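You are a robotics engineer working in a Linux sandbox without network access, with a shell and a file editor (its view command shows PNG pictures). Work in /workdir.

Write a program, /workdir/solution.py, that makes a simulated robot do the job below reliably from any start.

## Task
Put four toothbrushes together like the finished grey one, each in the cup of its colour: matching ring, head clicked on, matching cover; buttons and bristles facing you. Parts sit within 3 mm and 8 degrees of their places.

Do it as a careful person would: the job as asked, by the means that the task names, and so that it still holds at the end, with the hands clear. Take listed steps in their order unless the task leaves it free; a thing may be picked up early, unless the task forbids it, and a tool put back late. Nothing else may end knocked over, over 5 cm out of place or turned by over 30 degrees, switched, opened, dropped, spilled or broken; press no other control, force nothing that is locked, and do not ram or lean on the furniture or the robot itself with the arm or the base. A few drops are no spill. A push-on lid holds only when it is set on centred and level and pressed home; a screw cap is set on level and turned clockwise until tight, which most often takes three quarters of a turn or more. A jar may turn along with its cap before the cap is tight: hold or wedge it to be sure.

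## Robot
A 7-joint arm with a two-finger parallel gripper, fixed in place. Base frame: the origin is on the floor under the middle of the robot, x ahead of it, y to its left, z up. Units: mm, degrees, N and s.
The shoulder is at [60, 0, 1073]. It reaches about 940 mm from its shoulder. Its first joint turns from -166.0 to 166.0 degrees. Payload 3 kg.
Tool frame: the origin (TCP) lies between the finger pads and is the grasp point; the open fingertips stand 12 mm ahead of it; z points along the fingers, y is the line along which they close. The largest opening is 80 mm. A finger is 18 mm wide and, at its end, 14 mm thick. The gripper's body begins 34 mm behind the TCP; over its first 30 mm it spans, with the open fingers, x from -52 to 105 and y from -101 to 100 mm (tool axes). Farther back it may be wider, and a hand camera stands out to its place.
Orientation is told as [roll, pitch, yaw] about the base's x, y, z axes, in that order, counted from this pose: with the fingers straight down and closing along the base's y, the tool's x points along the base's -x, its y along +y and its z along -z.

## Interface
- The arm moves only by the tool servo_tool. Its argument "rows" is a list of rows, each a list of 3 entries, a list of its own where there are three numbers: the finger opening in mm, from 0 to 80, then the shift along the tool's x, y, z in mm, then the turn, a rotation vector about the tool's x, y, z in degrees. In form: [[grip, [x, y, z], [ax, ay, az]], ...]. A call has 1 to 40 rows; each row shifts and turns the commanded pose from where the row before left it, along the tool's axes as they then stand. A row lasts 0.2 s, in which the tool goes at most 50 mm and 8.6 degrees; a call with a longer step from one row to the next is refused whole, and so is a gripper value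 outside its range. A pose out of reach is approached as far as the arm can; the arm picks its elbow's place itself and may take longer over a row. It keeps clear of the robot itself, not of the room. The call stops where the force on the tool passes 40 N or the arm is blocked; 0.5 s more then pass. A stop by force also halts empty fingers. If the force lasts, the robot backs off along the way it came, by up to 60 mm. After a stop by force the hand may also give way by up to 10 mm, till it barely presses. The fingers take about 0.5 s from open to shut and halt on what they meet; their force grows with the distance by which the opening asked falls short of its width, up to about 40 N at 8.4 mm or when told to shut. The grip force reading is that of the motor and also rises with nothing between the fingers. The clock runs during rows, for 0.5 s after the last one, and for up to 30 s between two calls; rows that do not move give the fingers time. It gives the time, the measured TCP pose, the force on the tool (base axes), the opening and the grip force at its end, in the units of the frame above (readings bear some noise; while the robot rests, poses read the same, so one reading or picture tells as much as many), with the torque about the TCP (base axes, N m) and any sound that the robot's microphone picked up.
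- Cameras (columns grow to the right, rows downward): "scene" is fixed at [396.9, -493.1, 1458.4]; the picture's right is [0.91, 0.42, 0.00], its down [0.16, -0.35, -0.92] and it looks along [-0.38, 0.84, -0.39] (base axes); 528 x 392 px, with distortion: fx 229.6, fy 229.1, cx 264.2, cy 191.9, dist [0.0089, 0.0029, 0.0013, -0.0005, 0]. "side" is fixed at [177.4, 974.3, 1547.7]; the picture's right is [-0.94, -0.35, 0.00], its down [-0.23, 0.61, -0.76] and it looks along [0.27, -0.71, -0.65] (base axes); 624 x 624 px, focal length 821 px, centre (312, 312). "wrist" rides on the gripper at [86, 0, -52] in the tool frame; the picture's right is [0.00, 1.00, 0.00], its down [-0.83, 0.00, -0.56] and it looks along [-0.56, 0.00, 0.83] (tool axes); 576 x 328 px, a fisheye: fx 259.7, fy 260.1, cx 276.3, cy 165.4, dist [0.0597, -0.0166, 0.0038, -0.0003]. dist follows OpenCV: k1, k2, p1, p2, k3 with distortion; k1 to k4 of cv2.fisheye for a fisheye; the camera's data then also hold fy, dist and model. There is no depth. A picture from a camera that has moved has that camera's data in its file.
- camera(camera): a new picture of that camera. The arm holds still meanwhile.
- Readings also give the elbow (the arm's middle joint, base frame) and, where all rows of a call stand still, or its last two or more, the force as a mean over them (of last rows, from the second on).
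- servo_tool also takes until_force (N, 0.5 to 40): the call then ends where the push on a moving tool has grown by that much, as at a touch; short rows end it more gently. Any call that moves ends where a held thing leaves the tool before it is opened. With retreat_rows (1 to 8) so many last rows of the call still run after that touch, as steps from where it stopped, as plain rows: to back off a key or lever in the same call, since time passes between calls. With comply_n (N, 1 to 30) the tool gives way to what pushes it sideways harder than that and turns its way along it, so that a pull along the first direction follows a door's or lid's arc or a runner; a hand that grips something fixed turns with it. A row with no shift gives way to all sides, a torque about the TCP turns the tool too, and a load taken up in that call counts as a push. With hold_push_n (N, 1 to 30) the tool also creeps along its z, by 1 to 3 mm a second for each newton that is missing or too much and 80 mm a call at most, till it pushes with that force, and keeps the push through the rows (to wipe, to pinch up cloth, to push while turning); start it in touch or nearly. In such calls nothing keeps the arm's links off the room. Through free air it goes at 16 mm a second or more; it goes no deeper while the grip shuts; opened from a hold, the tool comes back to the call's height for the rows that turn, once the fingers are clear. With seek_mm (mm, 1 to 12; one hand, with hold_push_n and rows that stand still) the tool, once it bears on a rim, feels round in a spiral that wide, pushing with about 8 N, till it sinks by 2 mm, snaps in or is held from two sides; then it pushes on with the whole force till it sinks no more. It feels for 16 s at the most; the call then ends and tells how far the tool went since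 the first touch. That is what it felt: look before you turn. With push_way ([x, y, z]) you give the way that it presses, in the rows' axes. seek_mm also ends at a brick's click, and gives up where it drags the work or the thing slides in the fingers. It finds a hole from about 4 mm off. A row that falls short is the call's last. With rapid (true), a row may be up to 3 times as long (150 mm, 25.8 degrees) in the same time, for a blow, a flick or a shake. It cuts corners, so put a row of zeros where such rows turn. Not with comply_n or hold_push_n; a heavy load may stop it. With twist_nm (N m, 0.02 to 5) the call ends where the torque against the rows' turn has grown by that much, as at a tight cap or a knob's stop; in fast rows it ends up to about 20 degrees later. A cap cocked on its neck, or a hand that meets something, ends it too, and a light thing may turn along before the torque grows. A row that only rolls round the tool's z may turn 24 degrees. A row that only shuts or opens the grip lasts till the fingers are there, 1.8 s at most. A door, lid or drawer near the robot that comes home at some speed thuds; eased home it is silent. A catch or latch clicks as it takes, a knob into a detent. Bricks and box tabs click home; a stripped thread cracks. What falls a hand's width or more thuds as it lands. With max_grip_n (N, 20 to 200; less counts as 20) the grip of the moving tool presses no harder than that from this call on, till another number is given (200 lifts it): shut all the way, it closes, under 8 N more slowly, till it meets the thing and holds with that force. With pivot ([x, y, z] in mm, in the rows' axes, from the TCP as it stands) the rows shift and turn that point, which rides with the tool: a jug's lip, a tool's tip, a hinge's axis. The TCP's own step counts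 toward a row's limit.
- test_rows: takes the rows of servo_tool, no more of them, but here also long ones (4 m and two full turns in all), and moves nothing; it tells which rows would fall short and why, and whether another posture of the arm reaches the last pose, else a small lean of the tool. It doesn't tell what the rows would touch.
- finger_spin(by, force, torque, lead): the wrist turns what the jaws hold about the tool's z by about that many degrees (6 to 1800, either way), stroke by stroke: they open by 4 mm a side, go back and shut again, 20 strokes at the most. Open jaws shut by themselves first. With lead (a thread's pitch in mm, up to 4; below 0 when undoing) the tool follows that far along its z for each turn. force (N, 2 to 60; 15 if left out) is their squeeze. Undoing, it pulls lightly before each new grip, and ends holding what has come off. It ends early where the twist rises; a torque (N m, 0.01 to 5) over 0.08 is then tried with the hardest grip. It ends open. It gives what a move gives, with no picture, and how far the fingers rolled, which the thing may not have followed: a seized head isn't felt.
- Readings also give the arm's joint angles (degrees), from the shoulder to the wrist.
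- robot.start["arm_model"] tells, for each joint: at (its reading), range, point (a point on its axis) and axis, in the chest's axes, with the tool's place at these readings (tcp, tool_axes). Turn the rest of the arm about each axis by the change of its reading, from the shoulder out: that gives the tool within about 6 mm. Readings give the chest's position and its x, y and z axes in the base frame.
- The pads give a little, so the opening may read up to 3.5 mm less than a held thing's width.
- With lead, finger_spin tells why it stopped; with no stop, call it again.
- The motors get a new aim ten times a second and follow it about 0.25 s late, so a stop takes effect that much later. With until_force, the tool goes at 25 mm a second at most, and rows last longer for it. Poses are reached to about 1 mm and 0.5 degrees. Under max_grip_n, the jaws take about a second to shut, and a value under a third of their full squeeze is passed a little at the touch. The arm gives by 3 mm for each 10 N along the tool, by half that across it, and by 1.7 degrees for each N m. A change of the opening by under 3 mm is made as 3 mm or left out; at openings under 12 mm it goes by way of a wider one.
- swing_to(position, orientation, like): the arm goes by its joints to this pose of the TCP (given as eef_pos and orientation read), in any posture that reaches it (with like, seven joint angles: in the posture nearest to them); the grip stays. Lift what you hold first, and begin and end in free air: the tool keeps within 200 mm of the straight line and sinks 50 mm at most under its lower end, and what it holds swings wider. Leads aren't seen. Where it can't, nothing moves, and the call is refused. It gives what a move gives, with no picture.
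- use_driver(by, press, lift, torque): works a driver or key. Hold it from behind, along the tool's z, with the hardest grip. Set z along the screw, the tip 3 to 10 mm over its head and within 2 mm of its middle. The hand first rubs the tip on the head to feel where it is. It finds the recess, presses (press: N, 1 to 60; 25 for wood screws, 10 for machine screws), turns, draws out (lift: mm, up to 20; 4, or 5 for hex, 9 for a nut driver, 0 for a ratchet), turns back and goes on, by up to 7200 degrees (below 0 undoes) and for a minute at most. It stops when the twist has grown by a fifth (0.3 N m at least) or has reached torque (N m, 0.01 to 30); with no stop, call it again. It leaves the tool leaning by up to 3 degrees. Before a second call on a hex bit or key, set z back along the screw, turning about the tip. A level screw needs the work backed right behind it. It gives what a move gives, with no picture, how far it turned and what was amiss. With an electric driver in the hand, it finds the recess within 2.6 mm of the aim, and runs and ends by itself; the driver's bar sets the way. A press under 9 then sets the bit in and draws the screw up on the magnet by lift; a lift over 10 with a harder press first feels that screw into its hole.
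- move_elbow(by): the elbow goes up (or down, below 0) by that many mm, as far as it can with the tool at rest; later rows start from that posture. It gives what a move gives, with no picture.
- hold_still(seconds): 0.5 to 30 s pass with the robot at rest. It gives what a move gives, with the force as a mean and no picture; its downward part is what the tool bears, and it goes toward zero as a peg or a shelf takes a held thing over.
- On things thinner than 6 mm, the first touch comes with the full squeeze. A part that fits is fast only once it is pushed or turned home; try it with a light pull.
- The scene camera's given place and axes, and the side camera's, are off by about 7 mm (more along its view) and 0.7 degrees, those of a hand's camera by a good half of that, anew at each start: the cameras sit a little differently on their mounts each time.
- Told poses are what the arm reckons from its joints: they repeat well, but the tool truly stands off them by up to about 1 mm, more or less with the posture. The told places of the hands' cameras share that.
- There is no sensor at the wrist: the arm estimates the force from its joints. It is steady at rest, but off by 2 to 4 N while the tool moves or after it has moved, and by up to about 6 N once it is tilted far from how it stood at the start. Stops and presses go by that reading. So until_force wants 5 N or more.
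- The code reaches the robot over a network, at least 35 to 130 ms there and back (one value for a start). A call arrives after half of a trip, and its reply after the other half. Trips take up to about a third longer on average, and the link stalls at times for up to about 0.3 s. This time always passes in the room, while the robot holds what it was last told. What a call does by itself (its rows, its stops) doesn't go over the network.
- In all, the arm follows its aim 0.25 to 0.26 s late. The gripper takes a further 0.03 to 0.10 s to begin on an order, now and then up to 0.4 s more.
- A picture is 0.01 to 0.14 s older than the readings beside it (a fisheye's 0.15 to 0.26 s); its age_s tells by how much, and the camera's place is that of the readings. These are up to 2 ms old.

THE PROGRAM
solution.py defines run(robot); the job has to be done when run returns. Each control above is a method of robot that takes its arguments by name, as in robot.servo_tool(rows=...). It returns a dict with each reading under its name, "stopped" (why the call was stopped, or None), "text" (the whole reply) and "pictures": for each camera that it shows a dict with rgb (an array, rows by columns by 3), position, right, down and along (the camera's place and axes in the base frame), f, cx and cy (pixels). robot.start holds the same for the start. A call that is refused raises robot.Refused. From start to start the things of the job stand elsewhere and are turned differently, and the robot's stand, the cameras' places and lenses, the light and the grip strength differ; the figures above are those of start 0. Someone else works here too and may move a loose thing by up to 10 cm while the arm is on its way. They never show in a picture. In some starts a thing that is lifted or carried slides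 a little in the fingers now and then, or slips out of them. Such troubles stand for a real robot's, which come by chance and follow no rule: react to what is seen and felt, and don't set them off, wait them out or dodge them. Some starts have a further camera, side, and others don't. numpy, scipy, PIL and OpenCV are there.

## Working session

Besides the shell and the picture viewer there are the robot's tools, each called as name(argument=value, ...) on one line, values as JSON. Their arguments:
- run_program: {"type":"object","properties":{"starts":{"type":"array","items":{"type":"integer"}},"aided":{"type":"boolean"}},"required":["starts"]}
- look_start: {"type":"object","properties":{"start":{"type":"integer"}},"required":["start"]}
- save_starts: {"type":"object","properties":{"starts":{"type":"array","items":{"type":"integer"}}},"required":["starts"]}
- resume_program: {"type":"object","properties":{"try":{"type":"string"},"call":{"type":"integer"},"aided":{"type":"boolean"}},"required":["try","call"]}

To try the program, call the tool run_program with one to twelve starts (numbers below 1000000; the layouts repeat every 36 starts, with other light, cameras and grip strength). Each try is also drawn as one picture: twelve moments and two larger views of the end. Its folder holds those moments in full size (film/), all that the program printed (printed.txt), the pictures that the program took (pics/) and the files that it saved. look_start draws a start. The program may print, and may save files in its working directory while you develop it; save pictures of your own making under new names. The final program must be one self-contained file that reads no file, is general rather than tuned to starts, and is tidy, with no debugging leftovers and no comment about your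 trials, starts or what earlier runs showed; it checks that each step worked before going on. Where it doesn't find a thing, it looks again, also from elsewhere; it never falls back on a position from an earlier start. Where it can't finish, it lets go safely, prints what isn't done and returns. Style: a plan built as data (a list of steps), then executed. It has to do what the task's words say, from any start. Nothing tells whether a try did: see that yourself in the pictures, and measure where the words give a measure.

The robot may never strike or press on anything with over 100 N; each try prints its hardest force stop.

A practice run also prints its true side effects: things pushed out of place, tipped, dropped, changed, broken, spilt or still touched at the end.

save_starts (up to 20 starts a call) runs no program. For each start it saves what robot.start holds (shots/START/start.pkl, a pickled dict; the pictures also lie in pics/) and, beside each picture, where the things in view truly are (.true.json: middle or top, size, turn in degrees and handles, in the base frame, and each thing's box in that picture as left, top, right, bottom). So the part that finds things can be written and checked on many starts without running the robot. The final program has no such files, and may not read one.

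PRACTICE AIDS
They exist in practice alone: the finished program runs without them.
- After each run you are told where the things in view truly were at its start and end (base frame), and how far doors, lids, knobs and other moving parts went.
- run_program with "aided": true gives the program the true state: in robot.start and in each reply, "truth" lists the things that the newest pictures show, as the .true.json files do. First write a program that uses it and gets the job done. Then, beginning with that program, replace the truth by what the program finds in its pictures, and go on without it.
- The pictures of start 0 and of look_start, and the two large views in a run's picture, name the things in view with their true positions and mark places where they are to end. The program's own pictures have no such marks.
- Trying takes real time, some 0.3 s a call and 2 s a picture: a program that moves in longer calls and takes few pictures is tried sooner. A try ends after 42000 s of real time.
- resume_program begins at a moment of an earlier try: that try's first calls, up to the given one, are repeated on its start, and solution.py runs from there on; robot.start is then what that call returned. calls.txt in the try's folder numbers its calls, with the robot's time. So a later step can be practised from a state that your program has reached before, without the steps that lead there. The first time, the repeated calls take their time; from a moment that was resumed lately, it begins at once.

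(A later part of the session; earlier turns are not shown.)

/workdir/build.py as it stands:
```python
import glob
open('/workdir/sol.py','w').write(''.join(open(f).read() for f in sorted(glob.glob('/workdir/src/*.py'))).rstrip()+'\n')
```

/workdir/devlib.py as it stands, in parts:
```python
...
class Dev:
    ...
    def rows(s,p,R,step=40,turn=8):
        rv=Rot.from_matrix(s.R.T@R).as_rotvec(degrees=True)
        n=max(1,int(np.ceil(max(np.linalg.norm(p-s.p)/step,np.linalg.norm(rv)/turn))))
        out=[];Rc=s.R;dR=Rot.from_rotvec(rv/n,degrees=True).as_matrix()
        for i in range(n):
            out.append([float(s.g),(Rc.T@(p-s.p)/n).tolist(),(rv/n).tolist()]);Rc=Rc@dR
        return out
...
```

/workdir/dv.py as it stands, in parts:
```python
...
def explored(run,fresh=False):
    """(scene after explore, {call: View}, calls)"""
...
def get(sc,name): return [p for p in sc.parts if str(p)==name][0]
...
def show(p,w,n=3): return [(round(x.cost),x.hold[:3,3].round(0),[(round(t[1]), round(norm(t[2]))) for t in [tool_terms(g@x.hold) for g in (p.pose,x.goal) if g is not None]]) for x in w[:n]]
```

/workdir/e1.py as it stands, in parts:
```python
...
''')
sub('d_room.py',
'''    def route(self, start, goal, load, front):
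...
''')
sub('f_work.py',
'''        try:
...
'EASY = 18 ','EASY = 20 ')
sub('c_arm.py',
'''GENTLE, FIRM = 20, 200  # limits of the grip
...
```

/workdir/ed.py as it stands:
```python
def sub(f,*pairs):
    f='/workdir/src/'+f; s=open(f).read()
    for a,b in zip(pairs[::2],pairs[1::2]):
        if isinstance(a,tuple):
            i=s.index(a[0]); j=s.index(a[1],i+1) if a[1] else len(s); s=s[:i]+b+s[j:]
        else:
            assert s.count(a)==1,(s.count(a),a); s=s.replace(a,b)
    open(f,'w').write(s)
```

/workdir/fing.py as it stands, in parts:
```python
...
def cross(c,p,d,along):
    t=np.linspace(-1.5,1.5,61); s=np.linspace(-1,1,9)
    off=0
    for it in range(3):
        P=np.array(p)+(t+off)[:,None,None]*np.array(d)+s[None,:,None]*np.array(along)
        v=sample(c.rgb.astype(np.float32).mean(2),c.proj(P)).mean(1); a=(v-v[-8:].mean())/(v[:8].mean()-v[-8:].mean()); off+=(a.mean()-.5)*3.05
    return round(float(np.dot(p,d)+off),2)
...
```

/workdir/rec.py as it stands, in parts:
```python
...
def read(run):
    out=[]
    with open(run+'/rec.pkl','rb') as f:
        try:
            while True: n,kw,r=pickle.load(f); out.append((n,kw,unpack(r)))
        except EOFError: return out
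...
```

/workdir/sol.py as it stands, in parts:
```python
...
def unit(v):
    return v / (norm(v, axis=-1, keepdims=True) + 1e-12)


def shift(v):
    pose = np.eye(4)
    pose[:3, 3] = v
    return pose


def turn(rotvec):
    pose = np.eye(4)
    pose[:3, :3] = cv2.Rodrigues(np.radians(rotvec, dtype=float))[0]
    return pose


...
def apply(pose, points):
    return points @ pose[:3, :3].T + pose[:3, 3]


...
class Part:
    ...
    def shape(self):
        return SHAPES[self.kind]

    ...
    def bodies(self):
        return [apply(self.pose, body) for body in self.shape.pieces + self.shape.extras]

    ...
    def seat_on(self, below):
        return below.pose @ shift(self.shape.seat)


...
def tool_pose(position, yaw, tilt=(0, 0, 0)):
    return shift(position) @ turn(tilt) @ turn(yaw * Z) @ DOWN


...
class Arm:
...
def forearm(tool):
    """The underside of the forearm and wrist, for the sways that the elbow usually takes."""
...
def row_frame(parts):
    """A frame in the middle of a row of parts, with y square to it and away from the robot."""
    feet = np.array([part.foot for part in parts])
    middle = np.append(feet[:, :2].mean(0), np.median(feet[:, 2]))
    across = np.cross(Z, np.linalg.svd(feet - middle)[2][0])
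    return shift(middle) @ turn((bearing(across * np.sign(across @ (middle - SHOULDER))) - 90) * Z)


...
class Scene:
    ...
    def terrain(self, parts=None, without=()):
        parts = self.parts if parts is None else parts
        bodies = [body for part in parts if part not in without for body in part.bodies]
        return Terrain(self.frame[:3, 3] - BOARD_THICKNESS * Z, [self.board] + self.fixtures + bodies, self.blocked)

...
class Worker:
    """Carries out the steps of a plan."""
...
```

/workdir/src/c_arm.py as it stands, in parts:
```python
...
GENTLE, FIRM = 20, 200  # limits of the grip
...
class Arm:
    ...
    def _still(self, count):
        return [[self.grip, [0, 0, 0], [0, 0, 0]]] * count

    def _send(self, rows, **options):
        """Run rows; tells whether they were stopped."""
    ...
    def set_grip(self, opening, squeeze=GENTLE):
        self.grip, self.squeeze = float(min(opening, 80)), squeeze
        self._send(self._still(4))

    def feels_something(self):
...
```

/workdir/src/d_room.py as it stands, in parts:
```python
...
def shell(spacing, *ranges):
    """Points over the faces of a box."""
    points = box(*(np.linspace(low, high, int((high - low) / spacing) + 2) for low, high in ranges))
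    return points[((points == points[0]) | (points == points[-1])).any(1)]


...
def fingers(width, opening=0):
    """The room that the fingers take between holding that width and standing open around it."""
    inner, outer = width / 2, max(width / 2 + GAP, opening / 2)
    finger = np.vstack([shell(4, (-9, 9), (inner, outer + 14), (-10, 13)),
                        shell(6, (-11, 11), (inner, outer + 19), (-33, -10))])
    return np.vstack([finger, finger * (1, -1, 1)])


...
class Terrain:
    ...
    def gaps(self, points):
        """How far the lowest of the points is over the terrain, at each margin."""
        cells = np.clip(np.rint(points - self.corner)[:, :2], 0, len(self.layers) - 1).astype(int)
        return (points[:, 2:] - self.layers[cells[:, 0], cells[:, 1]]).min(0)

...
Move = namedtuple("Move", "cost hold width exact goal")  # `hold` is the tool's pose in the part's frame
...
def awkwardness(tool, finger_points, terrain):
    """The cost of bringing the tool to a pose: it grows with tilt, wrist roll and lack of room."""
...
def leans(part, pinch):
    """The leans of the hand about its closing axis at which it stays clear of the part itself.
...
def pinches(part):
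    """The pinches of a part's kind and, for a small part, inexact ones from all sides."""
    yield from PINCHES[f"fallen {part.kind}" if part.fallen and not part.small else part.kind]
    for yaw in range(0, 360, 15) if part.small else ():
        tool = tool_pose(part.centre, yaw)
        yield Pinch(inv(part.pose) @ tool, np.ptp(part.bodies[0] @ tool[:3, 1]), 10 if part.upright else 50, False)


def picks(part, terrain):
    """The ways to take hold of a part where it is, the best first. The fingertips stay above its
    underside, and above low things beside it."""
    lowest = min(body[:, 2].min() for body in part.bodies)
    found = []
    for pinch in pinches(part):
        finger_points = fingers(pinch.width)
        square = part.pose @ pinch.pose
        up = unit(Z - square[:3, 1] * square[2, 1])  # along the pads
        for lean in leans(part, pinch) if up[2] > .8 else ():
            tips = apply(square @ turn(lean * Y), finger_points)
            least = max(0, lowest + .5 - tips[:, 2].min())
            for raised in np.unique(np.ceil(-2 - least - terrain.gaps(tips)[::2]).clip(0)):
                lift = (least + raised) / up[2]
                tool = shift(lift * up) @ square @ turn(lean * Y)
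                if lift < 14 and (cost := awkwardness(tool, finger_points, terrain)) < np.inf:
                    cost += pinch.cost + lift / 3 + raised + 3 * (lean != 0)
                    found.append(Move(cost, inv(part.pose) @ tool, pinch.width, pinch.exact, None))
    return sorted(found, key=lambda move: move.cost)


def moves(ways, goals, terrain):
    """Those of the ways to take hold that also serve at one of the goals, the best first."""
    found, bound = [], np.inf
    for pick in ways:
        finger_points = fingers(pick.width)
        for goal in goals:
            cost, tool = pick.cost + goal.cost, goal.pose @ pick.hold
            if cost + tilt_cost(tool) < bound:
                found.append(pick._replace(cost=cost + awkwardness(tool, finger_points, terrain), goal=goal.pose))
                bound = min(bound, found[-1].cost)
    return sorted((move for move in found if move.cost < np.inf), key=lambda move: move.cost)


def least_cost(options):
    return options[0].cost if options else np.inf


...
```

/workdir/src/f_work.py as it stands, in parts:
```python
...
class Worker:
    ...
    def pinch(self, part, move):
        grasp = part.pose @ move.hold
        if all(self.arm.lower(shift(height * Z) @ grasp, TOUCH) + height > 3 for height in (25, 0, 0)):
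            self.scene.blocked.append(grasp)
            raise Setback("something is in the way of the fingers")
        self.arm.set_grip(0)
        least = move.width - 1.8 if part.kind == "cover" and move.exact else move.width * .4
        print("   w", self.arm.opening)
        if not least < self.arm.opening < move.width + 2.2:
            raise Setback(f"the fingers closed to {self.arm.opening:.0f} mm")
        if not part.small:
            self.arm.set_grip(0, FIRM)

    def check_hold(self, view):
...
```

```bash
cd /workdir && python tl.py runs/025_start28 39 75 | grep -v "camera\|test_rows\|^  " | cut -c1-130 | awk 'NR<=24'; python tl.py runs/025_start29 226 240 | grep -v "camera\|test_rows\|^  " | cut -c1-150;  python tl.py runs/025_start31 91 95 | cut -c1-150
```

```text
41 servo 22  t 93.6 [577.7, 395.3, 1061.5] [0.1, 0.2, 70.0] F [1.2, -1.7, -0.4] w 34.7 0.0  
43 servo 18  t 98.2 [577.6, 395.2, 1051.5] [0.1, -10.0, 0.1] F [1.3, -1.6, 0.4] w 34.7 0.1  
45 servo 9 6 t 100.9 [577.8, 395.2, 1026.0] [0.1, -10.0, 0.1] F [1.7, -1.5, 1.3] w 34.7 0.0  
46 servo 9 6 t 103.3 [577.7, 395.3, 1001.5] [-0.4, -10.0, 0.2] F [0.7, -1.1, 1.5] w 34.7 0.0  
47 servo 4  t 105.3 [577.8, 395.3, 1001.6] [-0.4, -10.0, 0.2] F [0.7, -1.2, 1.6] w 21.8 18.6  
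48 servo 4  t 106.7 [577.8, 395.3, 1001.6] [-0.4, -10.0, 0.2] F [0.6, -1.0, 1.6] w 21.4 24.7  
49 servo 9  t 109.2 [576.6, 395.3, 1051.4] [-0.4, -10.0, 0.2] F [2.8, -1.4, -2.5] w 21.4 23.6  
51 servo 15  t 113.2 [705.8, 173.9, 1058.4] [-0.1, -10.1, 0.3] F [2.3, -3.0, 0.2] w 21.4 23.7  
53 servo 7 6 t 115.3 [705.0, 174.1, 1042.0] [0.4, -10.2, 0.2] F [2.5, -1.6, -1.4] w 21.4 24.0  
54 servo 13 8 t 118.4 [705.1, 173.9, 1009.9] [-0.1, -9.6, 0.3] F [2.8, -1.2, 0.3] w 21.4 24.0 stopped in row 12: the force on the 
55 servo 4  t 120.0 [705.1, 173.9, 1009.9] [-0.1, -9.6, 0.3] F [3.0, -1.1, -0.2] w 33.5 0.0  
56 servo 8  t 122.2 [704.7, 174.7, 1059.6] [-0.1, -9.6, 0.3] F [-0.5, 0.0, -1.8] w 33.5 0.1  
59 servo 17  t 128.4 [460.4, 513.8, 1061.0] [-0.2, 0.1, 49.9] F [2.5, -0.5, -0.3] w 38.6 0.1  
61 servo 22  t 133.9 [458.9, 513.5, 1034.6] [-0.1, 39.7, 120.1] F [1.1, -0.5, 0.7] w 38.6 0.0  
63 servo 9 6 t 136.5 [459.2, 514.0, 1009.0] [-0.3, 40.4, 120.0] F [-0.9, -0.4, 1.6] w 38.6 0.1  
64 servo 9 6 t 138.9 [458.6, 514.0, 984.5] [0.0, 39.7, 120.1] F [1.1, -0.6, 1.2] w 38.6 0.0  
65 servo 4  t 140.7 [458.6, 514.0, 984.7] [0.0, 39.7, 120.1] F [1.2, -0.4, 1.3] w 24.2 19.2  
66 servo 4  t 142.1 [458.6, 514.0, 984.7] [0.0, 39.7, 120.1] F [1.1, -0.4, 1.2] w 24.2 23.8  
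67 servo 9  t 144.6 [459.1, 513.3, 1034.8] [0.0, 39.7, 120.1] F [-0.1, 0.3, -0.3] w 24.2 23.7  
69 servo 25  t 150.7 [668.3, 210.0, 1041.5] [0.1, 39.9, 120.1] F [-0.7, -1.4, 0.3] w 24.2 23.7  
71 servo 7 6 t 152.8 [669.8, 209.7, 1024.8] [0.1, 39.9, 120.1] F [-1.1, -1.8, 0.8] w 24.2 24.6  
72 servo 13 8 t 155.9 [669.1, 209.4, 992.5] [-0.4, 40.2, 120.3] F [0.2, -1.0, 2.7] w 24.2 23.2 stopped in row 12: the force on the
73 servo 4  t 157.3 [669.1, 209.4, 992.5] [-0.4, 40.2, 120.3] F [0.4, -1.1, 2.2] w 35.9 0.1  
74 servo 8  t 159.5 [669.4, 209.3, 1042.7] [-0.4, 40.2, 120.3] F [0.0, 1.0, -0.8] w 35.9 0.1  
226 servo 9 6 t 485.5 [395.7, 504.0, 960.3] [-0.1, 0.0, 45.1] F [-0.5, 0.6, 2.3] w 24.1 0.0  
227 servo 9 6 t 487.9 [395.1, 504.6, 935.3] [0.0, 0.0, 45.0] F [-0.7, -0.3, -1.1] w 24.1 0.0  
228 servo 4  t 489.8 [395.3, 504.6, 935.5] [-0.1, 0.0, 44.7] F [-0.7, -0.6, -1.2] w 11.9 17.0  
229 servo 4  t 491.2 [395.3, 504.6, 935.5] [-0.1, 0.0, 44.7] F [-0.7, -0.6, -1.2] w 11.9 16.7  
230 servo 9  t 493.7 [395.5, 504.3, 986.1] [-0.1, 0.0, 44.7] F [0.6, 0.8, -3.4] w 11.9 17.3  
232 servo 15  t 498.0 [562.8, 314.5, 1136.5] [0.1, 0.0, 44.9] F [-0.9, 1.2, -3.3] w 11.9 16.6  
234 servo 8 6 t 500.6 [562.7, 314.5, 1114.5] [0.1, 0.0, 44.9] F [0.3, 0.7, 1.0] w 11.9 16.8  
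235 servo 12 8 t 503.3 [563.1, 315.2, 1094.0] [0.1, 0.0, 44.9] F [-0.1, -1.2, 0.8] w 11.9 17.2 stopped in row 10: the force on the tool changed by as 
236 servo 7 8 t 504.8 [562.7, 315.0, 1094.0] [0.1, 0.0, 44.9] F [0.2, 0.2, 0.3] w 11.9 16.9 stopped in row 4: the force on the tool changed by as much
237 servo 10 20 t 507.4 [563.0, 314.6, 1074.5] [-0.2, -0.1, 45.0] F [-0.7, 1.4, 17.5] w 9.1 27.9  
238 servo 10 28 t 509.5 [565.6, 315.8, 1069.5] [-2.1, -0.8, 45.0] F [-0.9, 0.2, 5.1] w 9.4 27.6 stopped in row 7: the force on the tool passed its lim
239 servo 4  t 512.2 [565.8, 315.6, 1069.5] [-1.8, -0.8, 44.9] F [0.1, 0.1, 2.7] w 21.3 0.1  
240 servo 8  t 514.4 [565.6, 315.7, 1118.6] [-1.9, -0.8, 44.9] F [-0.2, 0.8, -0.6] w 21.3 0.0  
91 servo 8  t 195.9 [633.8, 315.7, 1078.5] [0.0, 30.3, 60.0] F [-0.6, -0.4, 0.1] w 29.1 0.0  
92 camera 
      92 marker ring [ 634.  316. 1015.] {'yaw': -53.0, 'tilt': 0}
93 test_rows 
94 servo 26  t 199.2 [632.8, 314.5, 1129.6] [0.0, 30.1, 59.9] F [1.0, 0.0, 0.8] w 38.2 0.1  
95 servo 9  t 201.8 [632.8, 314.3, 1159.0] [-0.1, 0.1, 60.1] F [-1.6, -1.3, -0.9] w 38.2 0.1  
```

```bash
cd /workdir && cat > t47.py <<'E'
import rec,sys
for r in sys.argv[1:]:
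    C=rec.read(r); o=[]
    for i,(n,kw,a) in enumerate(C):
        if kw.get('until_force',0)>=15:
            b=C[i-1][2]; o.append('%s/%s>%s/%s dz%.0f%s'%(b.get('gripper_width'),b.get('grasp_force'),a['gripper_width'],a['grasp_force'],b['eef_pos'][2]-a['eef_pos'][2],'' if a.get('heard') else '?'))
    print(r[5:],' | '.join(o[:5]))
E
python t47.py runs/013* runs/014* runs/015* runs/025_* runs/024_start{12,14,15,18}; python -c "
import rec
C=rec.read('runs/025_start29')
for i in (228,229,237): print(C[i][2]['text'][:700]);print()
C=rec.read('runs/025_start31'); print(C[94][2]['text'][:900])"
```

```text
013_start3 11.9/30.8>11.9/30.8 dz6 | 11.9/30.6>11.9/30.8 dz6 | 11.9/30.7>11.9/31.3 dz6 | 11.9/30.8>11.9/31.5 dz6
014_start5 12.0/37.2>12.0/36.8 dz6 | 12.0/36.7>12.0/36.7 dz6 | 12.0/37.1>12.0/37.2 dz18? | 12.0/37.2>12.0/36.9 dz1? | 12.0/36.9>12.0/37.3 dz3?
014_start6 11.2/44.0>11.3/44.0 dz6 | 12.0/44.1>12.0/43.7 dz7
014_start7 11.9/35.8>11.9/36.1 dz6
014_start9 
015_start11 12.0/24.7>12.0/25.5 dz7 | 12.0/25.4>12.0/24.9 dz6 | 12.0/25.5>12.0/24.9 dz7 | 12.0/24.4>12.0/24.7 dz7
015_start2 
015_start7 11.9/35.9>11.9/35.9 dz6
015_start9 12.0/34.0>12.0/34.1 dz6 | 12.0/34.4>12.0/34.1 dz7 | 12.0/34.4>12.0/33.7 dz6
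025_start22 12.0/41.6>12.0/41.9 dz6 | 12.0/41.9>12.0/42.3 dz7 | 12.0/42.0>12.0/42.0 dz6 | 12.0/41.5>12.0/42.0 dz6
025_start23 12.0/33.5>12.0/33.0 dz6 | 12.0/32.7>12.0/33.5 dz6 | 12.0/33.2>12.0/33.0 dz6 | 12.0/32.7>12.0/33.1 dz7
025_start24 12.1/45.7>12.1/44.9 dz6 | 12.1/45.8>12.1/44.8 dz6 | 12.1/44.7>12.1/45.1 dz6 | 12.1/45.5>12.1/45.0 dz7
025_start25 11.9/27.1>11.9/27.3 dz6 | 11.9/27.0>11.9/27.0 dz7 | 11.9/27.2>11.9/27.1 dz6 | 11.9/16.3>11.9/15.8 dz18
025_start27 12.0/28.8>12.0/28.5 dz6 | 12.0/28.6>12.0/29.1 dz6 | 12.0/28.8>12.0/29.4 dz6 | 12.0/17.3>12.0/28.9 dz7
025_start28 11.3/24.2>11.3/24.2 dz6 | 12.1/19.0>12.1/19.1 dz8 | 12.1/18.9>12.1/19.7 dz7 | 12.1/19.2>12.1/18.6 dz6
025_start29 11.9/28.0>11.9/28.7 dz6 | 11.9/16.9>9.1/27.9 dz20? | 9.1/27.9>9.4/27.6 dz5 | 11.9/17.3>11.9/17.1 dz8 | 11.9/17.2>11.9/27.7 dz8
025_start30 12.0/20.4>12.0/20.2 dz7 | 12.0/19.9>12.0/20.3 dz7 | 12.0/20.2>12.0/20.0 dz7 | 12.0/19.9>12.0/20.0 dz7
025_start31 12.0/43.0>12.0/43.6 dz7 | 12.0/42.7>12.0/43.0 dz6 | 12.0/42.7>12.0/43.6 dz7 | 12.0/43.3>12.0/43.0 dz6
025_start32 12.1/40.8>12.1/40.5 dz6 | 12.1/41.0>12.1/40.7 dz6 | 12.1/40.9>12.1/41.1 dz6 | 12.1/41.0>12.1/41.1 dz6
025_start33 12.0/40.4>12.0/41.0 dz6 | 12.0/40.5>12.0/41.1 dz6 | 12.0/40.2>12.0/41.2 dz6
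025_start47 11.9/19.1>11.9/19.3 dz6 | 11.9/19.4>11.9/19.2 dz6 | 11.9/18.9>11.9/19.2 dz7 | 11.9/19.0>11.9/19.4 dz7
024_start12 12.1/44.5>12.1/43.6 dz6 | 12.1/43.9>12.1/43.5 dz7 | 11.0/44.5>11.0/44.4 dz6 | 12.1/44.3>12.1/44.2 dz7
024_start14 12.0/20.3>12.0/20.2 dz6 | 12.0/20.5>12.0/19.5 dz8 | 12.0/19.9>12.0/19.4 dz6 | 12.0/19.8>12.0/19.3 dz7
024_start15 12.0/36.7>12.0/37.6 dz6 | 12.0/37.1>12.0/36.8 dz6 | 12.0/36.8>12.0/37.0 dz6 | 12.0/37.6>12.0/36.4 dz7
024_start18 12.1/17.5>12.1/29.1 dz9 | 12.1/17.7>12.1/17.2 dz8 | 12.1/29.5>12.1/28.9 dz7 | 12.1/18.9>12.1/19.5 dz7
t: 489.8
eef_pos: [395.3, 504.6, 935.5]
orientation: [-0.1, 0.0, 44.7]
ft_force: [-0.7, -0.6, -1.2]
mean force: [-0.74, -0.59, -1.13]
torque: [-0.03, -0.02, -0.01]
gripper_width: 11.9
grasp_force: 17.0
joint angles: [96.1, 25.2, -42.3, 113.4, 22.0, 49.6, -2.8]
elbow: [95.1, 194.0, 1332.9]
joints allow a turn about the tool's z of: [140.0, -220.0]
chest position: [0.0, 0.1, 1072.8]
chest axes: [[1.0, 0.0, 0.0], [0.0, 1.0, 0.0], [0.0, 0.0, 1.0]]

t: 491.2
eef_pos: [395.3, 504.6, 935.5]
orientation: [-0.1, 0.0, 44.7]
ft_force: [-0.7, -0.6, -1.2]
mean force: [-0.76, -0.65, -1.17]
torque: [-0.02, -0.02, -0.02]
gripper_width: 11.9
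grasp_force: 16.7
joint angles: [96.1, 25.2, -42.3, 113.4, 22.0, 49.6, -2.8]
elbow: [95.1, 194.0, 1332.9]
joints allow a turn about the tool's z of: [140.0, -220.0]
chest position: [0.0, 0.1, 1072.8]
chest axes: [[1.0, 0.0, 0.0], [0.0, 1.0, 0.0], [0.0, 0.0, 1.0]]

t: 507.4
eef_pos: [563.0, 314.6, 1074.5]
orientation: [-0.2, -0.1, 45.0]
ft_force: [-0.7, 1.4, 17.5]
torque: [-0.18, 0.08, -0.13]
gripper_width: 9.1
grasp_force: 27.9
joint angles: [83.4, 12.8, -55.0, 108.1, 11.5, 64.7, -20.9]
elbow: [141.0, 108.1, 1371.0]
joints allow a turn about the tool's z of: [160.0, -190.0]
chest position: [-0.4, -0.1, 1072.8]
chest axes: [[1.0, 0.0, 0.0004], [0.0, 1.0, 0.0002], [-0.0004, -0.0002, 1.0]]

t: 199.2
eef_pos: [632.8, 314.5, 1129.6]
orientation: [0.0, 30.1, 59.9]
ft_force: [1.0, 0.0, 0.8]
torque: [-0.16, 0.06, 0.13]
gripper_width: 38.2
grasp_force: 0.1
joint angles: [37.0, 52.7, -9.7, 27.9, -8.9, 125.8, -34.2]
elbow: [308.2, 170.0, 1200.1]
out of reach, approached as far as the arm can: row 2 (row 2: the arm is stretched; short by 8.0 mm and 0.0 degrees)
joints allow a turn about the tool's z of: [160.0, -180.0]
chest position: [-0.1, 0.1, 1073.0]
chest axes: [[1.0, 0.0, 0.0], [0.0, 1.0, 0.0], [0.0, 0.0, 1.0]]
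```

```bash
cd /workdir && python - <<'E'
import ed
ed.sub('f_work.py','''        self.arm.set_grip(0)
        least =''','''        self.arm.set_grip(0, GENTLE if part.small else FIRM)
        least =''','''        if not part.small:
            self.arm.set_grip(0, FIRM)
''','')
ed.sub('c_arm.py','''        self._send(self._still(4))
''','''        if self._send(self._still(4)):  # the jolt of the first touch can halt the fingers
            self._send(self._still(4))
''')
ed.sub('d_room.py',('def picks(part, terrain):','def moves('),'''def ways_to_pinch(part, pinch, aside, terrain):
    """The ways to make a pinch, some mm off its middle. The fingertips stay above the part's
    underside, and above low things beside it."""
    lowest = min(body[:, 2].min() for body in part.bodies)
    finger_points, middle = fingers(pinch.width), part.pose @ pinch.pose
    up = unit(Z - middle[:3, 1] * middle[2, 1])  # along the pads
    square = shift(aside * np.cross(up, middle[:3, 1])) @ middle
    for lean in leans(part, pinch) if up[2] > .8 else ():
        tips = apply(square @ turn(lean * Y), finger_points)
        least = max(0, lowest + .5 - tips[:, 2].min())
        for raised in np.unique(np.ceil(-2 - least - terrain.gaps(tips)[::2]).clip(0)):
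            lift = (least + raised) / up[2]
            tool = shift(lift * up) @ square @ turn(lean * Y)
            on_pads = lift < 14 and not (aside and abs((inv(tool) @ middle)[0, 3]) > 6)
            if on_pads and (cost := awkwardness(tool, finger_points, terrain)) < np.inf:
                cost += pinch.cost + lift / 3 + raised + 3 * (lean != 0) + 2 * abs(aside)
                yield Move(cost, inv(part.pose) @ tool, pinch.width, pinch.exact, None)


def picks(part, terrain):
    """The ways to take hold of a part where it is, the best first; off its middle if it is hemmed in."""
    found = []
    for asides in ((0,), (-5, 5)):
        if least_cost(found) > 30 and (part.small or asides == (0,)):
            found += [way for pinch in pinches(part) for aside in asides
                      for way in ways_to_pinch(part, pinch, aside, terrain)]
            found.sort(key=lambda way: way.cost)
    return found


''')
E
cat > t48.py <<'E'
from dv import *
sc,V,C=explored(sys.argv[1]); rng=np.random.default_rng(int(sys.argv[2]))
row=row_frame([p for p in sc.loose if p.kind=='handle'])@shift(-84*X)
# all handles in cups with rings, two brushes complete, two heads left
H=sorted([p for p in sc.loose if p.kind=='head'],key=lambda p:-apply(inv(row),p.foot)[0])
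for k,(c,st) in enumerate(sc.stacks.items()):
    for p in [get(sc,c+' handle'),get(sc,c+' ring')]+([H[k],get(sc,c+' cover')] if k<2 else []):
        sc.loose.remove(p); p.pose=p.seat_on(st[-1]); st.append(p)
sc.loose=H[2:]; T=sc.terrain(); z0=sc.frame[2,3]
p=Part('ring','pink',shift(np.array([541.9,536.9,z0]))); print('33:',show(p,picks(p,T),2))
for kind,att in (('ring',np.eye(4)),('cover',np.eye(4)),('cover',turn(90*X))):
    bad=[];n=0;hard=0
    while n<60:
        uv=np.array([rng.uniform(-40,420),rng.uniform(-200,50),0]); p=Part(kind,'pink',shift(apply(row,uv))@turn(rng.uniform(0,360)*Z)@att)
        pts=apply(p.pose,shell(3,*[(-p.shape.size[0]/2,p.shape.size[0]/2),(-p.shape.size[1]/2,p.shape.size[1]/2),(0,p.shape.size[2])])) if kind=='cover' else p.bodies[0]
        c=np.rint(pts-T.corner)[:,:2].astype(int); h=T.layers[c[:,0],c[:,1],0]
        if np.ptp(h)>1 or h.max()>z0+10: continue
        p.pose=shift((h.max()-pts[:,2].min())*Z)@p.pose; n+=1; cst=least_cost(picks(p,T))
        if cst==np.inf: bad.append(tuple(apply(inv(row),p.centre)[:2].round().astype(int)))
        hard+=35<cst<np.inf
    print(kind,len(bad),hard,bad,flush=True)
E
time python t48.py runs/025_start33 0
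```

```text
33: []
ring 17 0 [(390, 4), (387, 42), (357, 45), (329, 31), (233, 12), (147, 27), (338, -96), (365, 3), (401, 31), (142, 28), (312, 29), (261, 28), (417, -5), (286, -3), (302, 13), (284, 5), (348, -94)]
cover 15 2 [(290, -38), (30, -53), (352, 6), (345, -11), (380, 6), (290, 45), (412, 9), (269, -10), (287, 11), (363, 24), (363, 35), (407, 24), (317, 8), (386, -96), (352, 22)]
cover 12 6 [(229, 13), (345, 32), (408, 0), (27, 23), (368, -1), (355, 27), (354, 1), (359, 23), (260, 15), (355, 12), (386, 14), (366, 5)]
real	2m16.134s
user	2m15.941s
sys	0m0.322s
```

```bash
cd /workdir && sed -n '1,/^sc.loose=H/p' t48.py > t49.py && cat >> t49.py <<'E'
p=Part('ring','pink',shift(np.array([541.9,536.9,z0]))); print(apply(inv(row),p.centre))
for yaw in range(-45,136,15):
  o=[]
  for a in (-5,0,5):
    t=tool_pose(p.foot+13.5*Z,yaw)@shift(a*X); o.append((T.gaps(apply(t,fingers(19)))[:2].round(),round(T.gaps(apply(t,HAND))[0]),round(T.gaps(forearm(t))[-2])))
  print(yaw,o)
E
python t49.py
```

```text
Traceback (most recent call last):
  File "/workdir/t49.py", line 2, in <module>
    sc,V,C=explored(sys.argv[1]); rng=np.random.default_rng(int(sys.argv[2]))
                    ~~~~~~~~^^^
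IndexError: list index out of range
```

```bash
cd /workdir && echo "save([cv2.resize(hmap(T)[150:330,110:420],None,fx=3,fy=3,interpolation=0)])" >> t49.py; python t49.py runs/025_start33 0
```

```text
[142.06 -25.15   4.5 ]
-45 [(array([-16., -16.]), -22, 98), (array([-16., -16.]), -22, 98), (array([-15., -15.]), -22, 98)]
-30 [(array([-16., -16.]), -25, 98), (array([-15., -15.]), -25, 98), (array([-15., -15.]), -25, 98)]
-15 [(array([-15., -15.]), -25, 82), (array([-15., -15.]), -25, 98), (array([-15., -15.]), -25, 98)]
0 [(array([-15., -15.]), 30, 82), (array([-15., -15.]), 30, 98), (array([-15., -15.]), 31, 150)]
15 [(array([-15., -15.]), 30, 82), (array([-15., -15.]), 30, 98), (array([-15., -15.]), 31, 150)]
30 [(array([-16., -16.]), 30, 82), (array([-15., -15.]), 30, 98), (array([-15., -15.]), 30, 150)]
45 [(array([-16., -16.]), 30, 82), (array([-16., -16.]), 30, 98), (array([0., 0.]), -38, 150)]
60 [(array([-16., -16.]), -38, 82), (array([-16., -16.]), -38, 98), (array([-16., -16.]), -38, 150)]
75 [(array([-16., -16.]), -38, 82), (array([-16., -16.]), -38, 98), (array([-16., -16.]), -38, 98)]
90 [(array([-16., -16.]), 30, 82), (array([-16., -16.]), 30, 98), (array([-16., -16.]), 30, 98)]
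105 [(array([-16., -16.]), -16, 98), (array([-16., -16.]), -16, 98), (array([-16., -16.]), -16, 98)]
120 [(array([-16., -16.]), -22, 98), (array([-16., -16.]), -22, 98), (array([-16., -16.]), -22, 98)]
135 [(array([-15., -15.]), -22, 98), (array([-16., -16.]), -22, 98), (array([-16., -16.]), -22, 98)]
```

```bash
cd /workdir && python - <<'E'
import ed
ed.sub('d_room.py','[0, 3]) > 6)','[0, 3]) > 7)')
E
sed -i 's/^for kind,att/sys.exit()\nfor kind,att/' t48.py; python t48.py runs/025_start33 0; sed -i '/^sys.exit()/d' t48.py; ls runs | grep 021; cat runs/021*/log.txt | head -20; python tl.py runs/025_start30 39 75 | grep -v "camera\|test_rows\|^  " | cut -c1-100; head -50 runs/025_start30/calls.txt | tail -12 | cut -c1-150
```

```text
33: [(40, array([-4., -4., 15.]), [(45, 10)])]
021_start0
explore 0
the:24@0 
set_aside white head 0
   grasp 100 73 [(87, 1), (150, 5)]
   w 14.5
review 18
   lost []
the:23@0 
set_aside white head 47
   elbow 133 48
   grasp 30 74 [(-30, 36), (90, 55)]
   w 14.5
   short 13.0
   short 13.0
   short 13.0
   short 13.0
   short -0.7
review 74
   lost []
the:7 pco:43@1 tco:6 
41 servo 22  t 95.7 [543.8, 429.7, 1061.9] [0.0, -0.2, 70.3] F [-1.9, 1.3, 0.6] w 35.0 0.0  
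43 servo 18  t 100.2 [543.5, 430.4, 1051.5] [-0.4, -10.0, 0.0] F [-0.3, 0.0, 0.8] w 35.0 0.0  
45 servo 9 6 t 102.9 [542.9, 430.8, 1026.6] [0.1, -10.1, -0.1] F [0.9, -0.5, 0.0] w 35.0 0.1  
46 servo 9 6 t 105.3 [542.5, 430.4, 1001.1] [0.1, -10.1, -0.1] F [0.8, 0.0, 1.2] w 35.0 0.0  
47 servo 4  t 107.3 [542.5, 430.4, 1001.1] [0.2, -10.1, -0.1] F [0.7, 0.0, 1.2] w 21.6 19.8  
48 servo 4  t 108.7 [542.5, 430.4, 1001.1] [0.2, -10.1, -0.1] F [0.6, -0.4, 1.1] w 21.6 25.2  
49 servo 9  t 111.2 [542.9, 429.7, 1050.8] [0.2, -10.1, -0.1] F [-0.1, -0.9, -1.8] w 21.6 25.1  
51 servo 15  t 115.2 [669.2, 209.0, 1059.2] [-0.3, -10.0, 0.1] F [0.2, -0.2, -1.7] w 21.6 24.6  
53 servo 7 6 t 117.4 [668.5, 208.7, 1042.1] [0.2, -10.0, 0.0] F [-0.6, -0.1, -1.0] w 21.6 24.8  
54 servo 13 8 t 120.4 [669.0, 208.9, 1009.2] [0.2, -10.1, 0.0] F [0.6, -0.9, 3.6] w 21.6 24.4 stoppe
55 servo 4  t 122.0 [669.0, 209.0, 1009.2] [-0.3, -10.0, 0.1] F [0.0, -0.2, 2.1] w 33.6 0.0  
56 servo 8  t 124.2 [668.9, 208.3, 1058.7] [-0.3, -10.0, 0.1] F [-0.6, -1.7, -0.1] w 33.6 0.1  
59 servo 17  t 130.7 [424.8, 548.7, 1064.1] [0.4, -0.1, 49.9] F [0.1, -1.8, 1.1] w 38.6 0.0  
61 servo 21  t 136.0 [425.1, 548.4, 1034.3] [0.0, 40.0, 120.0] F [0.6, -0.7, -0.1] w 38.6 0.0  
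63 servo 9 6 t 138.7 [424.0, 548.8, 1009.8] [0.0, 40.0, 120.0] F [1.4, -0.4, 0.9] w 38.6 0.1  
64 servo 9 6 t 141.1 [424.5, 548.6, 984.3] [0.0, 40.0, 119.9] F [1.6, -1.5, 0.1] w 38.6 0.0  
65 servo 4  t 142.9 [424.5, 548.5, 984.4] [0.0, 39.9, 120.0] F [1.6, -1.6, 0.1] w 23.9 20.0  
66 servo 4  t 144.3 [424.5, 548.6, 984.4] [0.0, 39.9, 120.0] F [1.7, -1.5, 0.3] w 23.9 24.5  
67 servo 9  t 146.8 [424.7, 548.9, 1035.0] [0.0, 40.0, 120.0] F [1.3, -1.1, -0.5] w 23.9 24.7  
69 servo 22  t 152.4 [633.8, 243.5, 1041.8] [0.0, 40.0, 120.0] F [-0.4, -1.6, -1.7] w 23.9 24.7  
71 servo 7 6 t 154.5 [634.2, 243.8, 1024.8] [0.1, 40.0, 120.0] F [1.6, -1.7, -0.7] w 23.9 24.1  
72 servo 13 8 t 157.7 [634.6, 243.8, 992.5] [0.1, 39.9, 120.0] F [1.9, -0.7, 0.1] w 23.9 24.9 stoppe
73 servo 4  t 159.3 [634.7, 243.8, 992.5] [0.1, 39.9, 120.0] F [2.2, -0.9, -0.6] w 35.9 0.1  
74 servo 8  t 161.5 [634.8, 243.7, 1042.2] [0.1, 39.9, 120.0] F [0.8, -1.3, -0.8] w 35.9 0.0  
39 59.0 s camera
40 89.2 s test_rows
41 95.7 s servo_tool
42 95.8 s camera
43 100.2 s servo_tool
44 100.3 s camera
45 102.9 s servo_tool
46 105.3 s servo_tool
47 107.3 s servo_tool
48 108.7 s servo_tool
49 111.2 s servo_tool
50 111.3 s camera
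```

```bash
cd /workdir && python build.py && cat > hack_drop.py <<'E'
# dev only: let one long part fall early in its carry
_send0=Arm._send; _lift0=Worker.lift; _st={}
def _lift(w):
    if 'rng' not in _st:
        r=_st['rng']=np.random.default_rng(int(w.arm.robot.start['pictures']['wrist']['rgb'].sum())+SALT)
        _st['kind']=r.choice(KINDS_TO_DROP); _st['left']=int(r.integers(4))
    if w.held.kind==_st['kind']:
        _st['left']-=1
    _lift0(w)
    if _st['left']==-1: _st['armed']=True; _st['left']=-5
def _send(a,rows,**kw):
    if _st.get('armed') and len(rows)>6:
        _st['armed']=False; k=int(len(rows)*_st['rng'].uniform(.05,.55)); print('   DROP',_st['kind'],k,len(rows))
        _send0(a,rows[:k]+[[a.opening+5]+r[1:] for r in rows[k:k+3]]); _send0(a,a._still(3)); a.reading=dict(a.reading,stopped='the held thing left the tool'); return True
    return _send0(a,rows,**kw)
Arm._send=_send; Worker.lift=_lift
E
(echo 'SALT=0; KINDS_TO_DROP=["handle"]'; cat hack_drop.py) > hack.py
```

```text
(no output)
```

run_program(starts=[22,24,27,29,30,32], aided=true)

```text
start 22: the program ran to its end; ended at 1045 s after 535 calls; force stops 0; side effects: none; picture: runs/026_start22/film.png
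truly, at the start (base frame, mm): toothbrush handle middle [432.0, 470.0, 950.0], turned -45.0 degrees; marker ring middle [255.0, 358.0, 864.0], turned 10.0 degrees; bristle cover middle [301.0, 322.0, 874.0], turned 19.0 degrees; toothbrush handle middle [392.0, 510.0, 950.0], turned -45.0 degrees; marker ring middle [344.0, 390.0, 872.0], turned 102.0 degrees; bristle cover middle [561.0, 388.0, 874.0], turned 15.0 degrees; toothbrush handle middle [353.0, 549.0, 950.0], turned -45.0 degrees; marker ring middle [272.0, 483.0, 872.0], turned 163.0 degrees; bristle cover middle [465.0, 210.0, 874.0], turned -137.0 degrees; toothbrush handle middle [472.0, 431.0, 950.0], turned -45.0 degrees; marker ring middle [192.0, 443.0, 864.0], turned 95.0 degrees; bristle cover middle [429.0, 273.0, 874.0], turned 7.0 degrees; brush head middle [314.0, 511.0, 910.0], turned -45.0 degrees; brush head middle [354.0, 471.0, 910.0], turned -45.0 degrees; brush head middle [394.0, 432.0, 910.0], turned -45.0 degrees; brush head middle [433.0, 392.0, 910.0], turned -45.0 degrees
truly, at the end (base frame, mm): toothbrush handle middle [491.0, 314.0, 958.0], turned -45.0 degrees; marker ring middle [491.0, 315.0, 1015.0], turned 55.0 degrees; bristle cover middle [489.0, 311.0, 1092.0], turned 135.0 degrees; toothbrush handle middle [527.0, 279.0, 958.0], turned -46.0 degrees; marker ring middle [527.0, 279.0, 1015.0], turned 105.0 degrees; bristle cover middle [525.0, 276.0, 1092.0], turned -45.0 degrees; toothbrush handle middle [562.0, 244.0, 958.0], turned -48.0 degrees; marker ring middle [561.0, 244.0, 1015.0], turned -93.0 degrees; bristle cover middle [559.0, 241.0, 1092.0], turned -45.0 degrees; toothbrush handle middle [597.0, 208.0, 958.0], turned -45.0 degrees; marker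 ring middle [597.0, 208.0, 1015.0], turned 12.0 degrees; bristle cover middle [594.0, 205.0, 1092.0], turned -45.0 degrees; brush head middle [490.0, 312.0, 1062.0], turned -45.0 degrees; brush head middle [525.0, 277.0, 1062.0], turned -45.0 degrees; brush head middle [560.0, 242.0, 1062.0], turned -45.0 degrees; brush head middle [595.0, 206.0, 1062.0], turned -45.0 degrees

start 24: the program ran to its end; ended at 1382 s after 750 calls; force stops 0; side effects: none; picture: runs/026_start24/film.png
truly, at the start (base frame, mm): toothbrush handle middle [573.0, 541.0, 950.0], turned -45.0 degrees; marker ring middle [479.0, 464.0, 872.0], turned -125.0 degrees; bristle cover middle [329.0, 487.0, 869.0], turned -46.0 degrees; toothbrush handle middle [534.0, 581.0, 950.0], turned -45.0 degrees; marker ring middle [627.0, 247.0, 864.0], turned 134.0 degrees; bristle cover middle [651.0, 477.0, 874.0], turned 30.0 degrees; toothbrush handle middle [494.0, 620.0, 950.0], turned -45.0 degrees; marker ring middle [536.0, 324.0, 864.0], turned 143.0 degrees; bristle cover middle [454.0, 638.0, 874.0], turned 102.0 degrees; toothbrush handle middle [613.0, 501.0, 950.0], turned -45.0 degrees; marker ring middle [491.0, 414.0, 872.0], turned 65.0 degrees; bristle cover middle [725.0, 409.0, 874.0], turned -63.0 degrees; brush head middle [456.0, 582.0, 910.0], turned -45.0 degrees; brush head middle [495.0, 542.0, 910.0], turned -45.0 degrees; brush head middle [535.0, 502.0, 910.0], turned -45.0 degrees; brush head middle [575.0, 463.0, 910.0], turned -45.0 degrees
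truly, at the end (base frame, mm): toothbrush handle middle [632.0, 385.0, 958.0], turned -45.0 degrees; marker ring middle [632.0, 384.0, 1015.0], turned -79.0 degrees; bristle cover middle [629.0, 382.0, 1092.0], turned 135.0 degrees; toothbrush handle middle [668.0, 350.0, 958.0], turned -45.0 degrees; marker ring middle [668.0, 349.0, 1015.0], turned 157.0 degrees; bristle cover middle [664.0, 347.0, 1092.0], turned -45.0 degrees; toothbrush handle middle [703.0, 314.0, 958.0], turned -45.0 degrees; marker ring middle [703.0, 314.0, 1015.0], turned 73.0 degrees; bristle cover middle [700.0, 312.0, 1092.0], turned 135.0 degrees; toothbrush handle middle [738.0, 279.0, 958.0], turned -45.0 degrees; marker ring middle [739.0, 278.0, 1015.0], turned 58.0 degrees; bristle cover middle [783.0, 353.0, 874.0], turned -84.0 degrees; brush head middle [630.0, 383.0, 1062.0], turned -45.0 degrees; brush head middle [666.0, 348.0, 1062.0], turned -45.0 degrees; brush head middle [701.0, 312.0, 1062.0], turned -45.0 degrees; brush head middle [736.0, 277.0, 1062.0], turned -45.0 degrees

start 27: the program ran to its end; ended at 1119 s after 653 calls; force stops 0; side effects: none; picture: runs/026_start27/film.png
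truly, at the start (base frame, mm): toothbrush handle middle [545.0, 508.0, 950.0], turned -46.0 degrees; marker ring middle [438.0, 622.0, 864.0], turned -106.0 degrees; bristle cover middle [426.0, 337.0, 874.0], turned -164.0 degrees; toothbrush handle middle [506.0, 548.0, 950.0], turned -46.0 degrees; marker ring middle [394.0, 569.0, 864.0], turned 130.0 degrees; bristle cover middle [487.0, 424.0, 882.0], turned 28.0 degrees; toothbrush handle middle [467.0, 588.0, 950.0], turned -46.0 degrees; marker ring middle [318.0, 440.0, 864.0], turned -121.0 degrees; bristle cover middle [407.0, 437.0, 882.0], turned 20.0 degrees; toothbrush handle middle [584.0, 468.0, 950.0], turned -46.0 degrees; marker ring middle [515.0, 287.0, 864.0], turned -153.0 degrees; bristle cover middle [640.0, 445.0, 874.0], turned 131.0 degrees; brush head middle [428.0, 551.0, 910.0], turned -46.0 degrees; brush head middle [467.0, 510.0, 910.0], turned -46.0 degrees; brush head middle [506.0, 470.0, 910.0], turned -46.0 degrees; brush head middle [545.0, 430.0, 910.0], turned -46.0 degrees
truly, at the end (base frame, mm): toothbrush handle middle [653.0, 341.0, 887.0], turned 46.0 degrees; marker ring middle [438.0, 622.0, 864.0], turned -106.0 degrees; bristle cover middle [426.0, 337.0, 874.0], turned -164.0 degrees; toothbrush handle middle [633.0, 315.0, 958.0], turned -45.0 degrees; marker ring middle [633.0, 315.0, 1015.0], turned 94.0 degrees; bristle cover middle [630.0, 312.0, 1092.0], turned 135.0 degrees; toothbrush handle middle [668.0, 279.0, 958.0], turned -45.0 degrees; marker ring middle [668.0, 278.0, 1015.0], turned -166.0 degrees; bristle cover middle [665.0, 276.0, 1092.0], turned 135.0 degrees; toothbrush handle middle [703.0, 244.0, 958.0], turned -45.0 degrees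; marker ring middle [703.0, 244.0, 1015.0], turned -135.0 degrees; bristle cover middle [700.0, 241.0, 1092.0], turned 135.0 degrees; brush head middle [428.0, 551.0, 910.0], turned -46.0 degrees; brush head middle [631.0, 313.0, 1062.0], turned -45.0 degrees; brush head middle [666.0, 277.0, 1062.0], turned -45.0 degrees; brush head middle [701.0, 242.0, 1062.0], turned -45.0 degrees

start 29: the program ran to its end; ended at 846 s after 405 calls; force stops 1, the hardest at 40 N; side effects: none; picture: runs/026_start29/film.png
truly, at the start (base frame, mm): toothbrush handle middle [432.0, 541.0, 950.0], turned -45.0 degrees; marker ring middle [313.0, 415.0, 872.0], turned -46.0 degrees; bristle cover middle [230.0, 459.0, 874.0], turned 136.0 degrees; toothbrush handle middle [392.0, 581.0, 950.0], turned -45.0 degrees; marker ring middle [457.0, 269.0, 864.0], turned 34.0 degrees; bristle cover middle [207.0, 532.0, 874.0], turned 10.0 degrees; toothbrush handle middle [353.0, 620.0, 950.0], turned -45.0 degrees; marker ring middle [424.0, 316.0, 864.0], turned -26.0 degrees; bristle cover middle [603.0, 398.0, 874.0], turned 91.0 degrees; toothbrush handle middle [471.0, 502.0, 950.0], turned -45.0 degrees; marker ring middle [283.0, 514.0, 872.0], turned -127.0 degrees; bristle cover middle [524.0, 479.0, 874.0], turned 84.0 degrees; brush head middle [314.0, 582.0, 910.0], turned -45.0 degrees; brush head middle [354.0, 542.0, 910.0], turned -45.0 degrees; brush head middle [393.0, 503.0, 910.0], turned -45.0 degrees; brush head middle [433.0, 463.0, 910.0], turned -45.0 degrees
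truly, at the end (base frame, mm): toothbrush handle middle [492.0, 386.0, 958.0], turned -45.0 degrees; marker ring middle [492.0, 386.0, 1015.0], turned 28.0 degrees; bristle cover middle [489.0, 382.0, 1092.0], turned 135.0 degrees; toothbrush handle middle [526.0, 351.0, 958.0], turned -45.0 degrees; marker ring middle [526.0, 351.0, 1015.0], turned 69.0 degrees; bristle cover middle [524.0, 347.0, 1092.0], turned -45.0 degrees; toothbrush handle middle [561.0, 315.0, 958.0], turned -45.0 degrees; marker ring middle [562.0, 315.0, 1015.0], turned 5.0 degrees; bristle cover middle [558.0, 312.0, 1092.0], turned 135.0 degrees; toothbrush handle middle [597.0, 279.0, 958.0], turned -45.0 degrees; marker ring middle [598.0, 279.0, 1015.0], turned 172.0 degrees; bristle cover middle [594.0, 277.0, 1092.0], turned 135.0 degrees; brush head middle [490.0, 384.0, 1062.0], turned -45.0 degrees; brush head middle [525.0, 349.0, 1062.0], turned -45.0 degrees; brush head middle [560.0, 313.0, 1062.0], turned -45.0 degrees; brush head middle [595.0, 277.0, 1062.0], turned -45.0 degrees

start 30: the program ran to its end; ended at 1266 s after 645 calls; force stops 0; side effects: none; picture: runs/026_start30/film.png
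truly, at the start (base frame, mm): toothbrush handle middle [503.0, 470.0, 950.0], turned -45.0 degrees; marker ring middle [356.0, 331.0, 864.0], turned 32.0 degrees; bristle cover middle [438.0, 378.0, 882.0], turned -166.0 degrees; toothbrush handle middle [463.0, 510.0, 950.0], turned -45.0 degrees; marker ring middle [454.0, 318.0, 872.0], turned -174.0 degrees; bristle cover middle [378.0, 375.0, 882.0], turned 175.0 degrees; toothbrush handle middle [424.0, 549.0, 950.0], turned -45.0 degrees; marker ring middle [316.0, 499.0, 864.0], turned 25.0 degrees; bristle cover middle [284.0, 421.0, 874.0], turned -136.0 degrees; toothbrush handle middle [542.0, 431.0, 950.0], turned -45.0 degrees; marker ring middle [650.0, 345.0, 864.0], turned -5.0 degrees; bristle cover middle [377.0, 558.0, 874.0], turned 41.0 degrees; brush head middle [385.0, 511.0, 910.0], turned -45.0 degrees; brush head middle [425.0, 471.0, 910.0], turned -45.0 degrees; brush head middle [464.0, 432.0, 910.0], turned -45.0 degrees; brush head middle [504.0, 392.0, 910.0], turned -45.0 degrees
truly, at the end (base frame, mm): toothbrush handle middle [562.0, 314.0, 958.0], turned -45.0 degrees; marker ring middle [562.0, 315.0, 1015.0], turned 68.0 degrees; bristle cover middle [560.0, 311.0, 1092.0], turned -45.0 degrees; toothbrush handle middle [598.0, 280.0, 958.0], turned 123.0 degrees; marker ring middle [598.0, 281.0, 1015.0], turned 157.0 degrees; bristle cover middle [595.0, 277.0, 1092.0], turned -45.0 degrees; toothbrush handle middle [632.0, 244.0, 958.0], turned -44.0 degrees; marker ring middle [633.0, 244.0, 1015.0], turned -19.0 degrees; bristle cover middle [630.0, 241.0, 1092.0], turned -45.0 degrees; toothbrush handle middle [668.0, 208.0, 958.0], turned -45.0 degrees; marker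 ring middle [668.0, 208.0, 1015.0], turned 25.0 degrees; bristle cover middle [664.0, 206.0, 1092.0], turned -45.0 degrees; brush head middle [596.0, 278.0, 1062.0], turned -45.0 degrees; brush head middle [560.0, 313.0, 1062.0], turned -45.0 degrees; brush head middle [630.0, 242.0, 1062.0], turned -45.0 degrees; brush head middle [666.0, 206.0, 1062.0], turned -45.0 degrees

start 32: the program ran to its end; ended at 811 s after 391 calls; force stops 0; side effects: none; picture: runs/026_start32/film.png
truly, at the start (base frame, mm): toothbrush handle middle [538.0, 577.0, 950.0], turned -45.0 degrees; marker ring middle [451.0, 535.0, 872.0], turned -36.0 degrees; bristle cover middle [312.0, 519.0, 874.0], turned 11.0 degrees; toothbrush handle middle [498.0, 616.0, 950.0], turned -45.0 degrees; marker ring middle [470.0, 373.0, 864.0], turned 54.0 degrees; bristle cover middle [346.0, 570.0, 882.0], turned -112.0 degrees; toothbrush handle middle [459.0, 656.0, 950.0], turned -45.0 degrees; marker ring middle [391.0, 437.0, 864.0], turned 29.0 degrees; bristle cover middle [650.0, 502.0, 874.0], turned -36.0 degrees; toothbrush handle middle [577.0, 537.0, 950.0], turned -45.0 degrees; marker ring middle [493.0, 483.0, 872.0], turned 114.0 degrees; bristle cover middle [528.0, 366.0, 874.0], turned 100.0 degrees; brush head middle [420.0, 617.0, 910.0], turned -45.0 degrees; brush head middle [460.0, 578.0, 910.0], turned -45.0 degrees; brush head middle [499.0, 538.0, 910.0], turned -45.0 degrees; brush head middle [539.0, 498.0, 910.0], turned -45.0 degrees
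truly, at the end (base frame, mm): toothbrush handle middle [597.0, 421.0, 958.0], turned -46.0 degrees; marker ring middle [598.0, 421.0, 1015.0], turned -170.0 degrees; bristle cover middle [594.0, 418.0, 1092.0], turned -45.0 degrees; toothbrush handle middle [633.0, 386.0, 958.0], turned -44.0 degrees; marker ring middle [633.0, 386.0, 1015.0], turned 83.0 degrees; bristle cover middle [631.0, 383.0, 1092.0], turned -45.0 degrees; toothbrush handle middle [667.0, 350.0, 958.0], turned -45.0 degrees; marker ring middle [668.0, 351.0, 1015.0], turned 73.0 degrees; bristle cover middle [665.0, 348.0, 1092.0], turned -45.0 degrees; toothbrush handle middle [703.0, 315.0, 958.0], turned -45.0 degrees; marker ring middle [703.0, 314.0, 1015.0], turned -29.0 degrees; bristle cover middle [700.0, 312.0, 1092.0], turned 135.0 degrees; brush head middle [595.0, 419.0, 1062.0], turned -45.0 degrees; brush head middle [631.0, 384.0, 1062.0], turned -45.0 degrees; brush head middle [666.0, 349.0, 1062.0], turned -45.0 degrees; brush head middle [701.0, 313.0, 1062.0], turned -45.0 degrees
```

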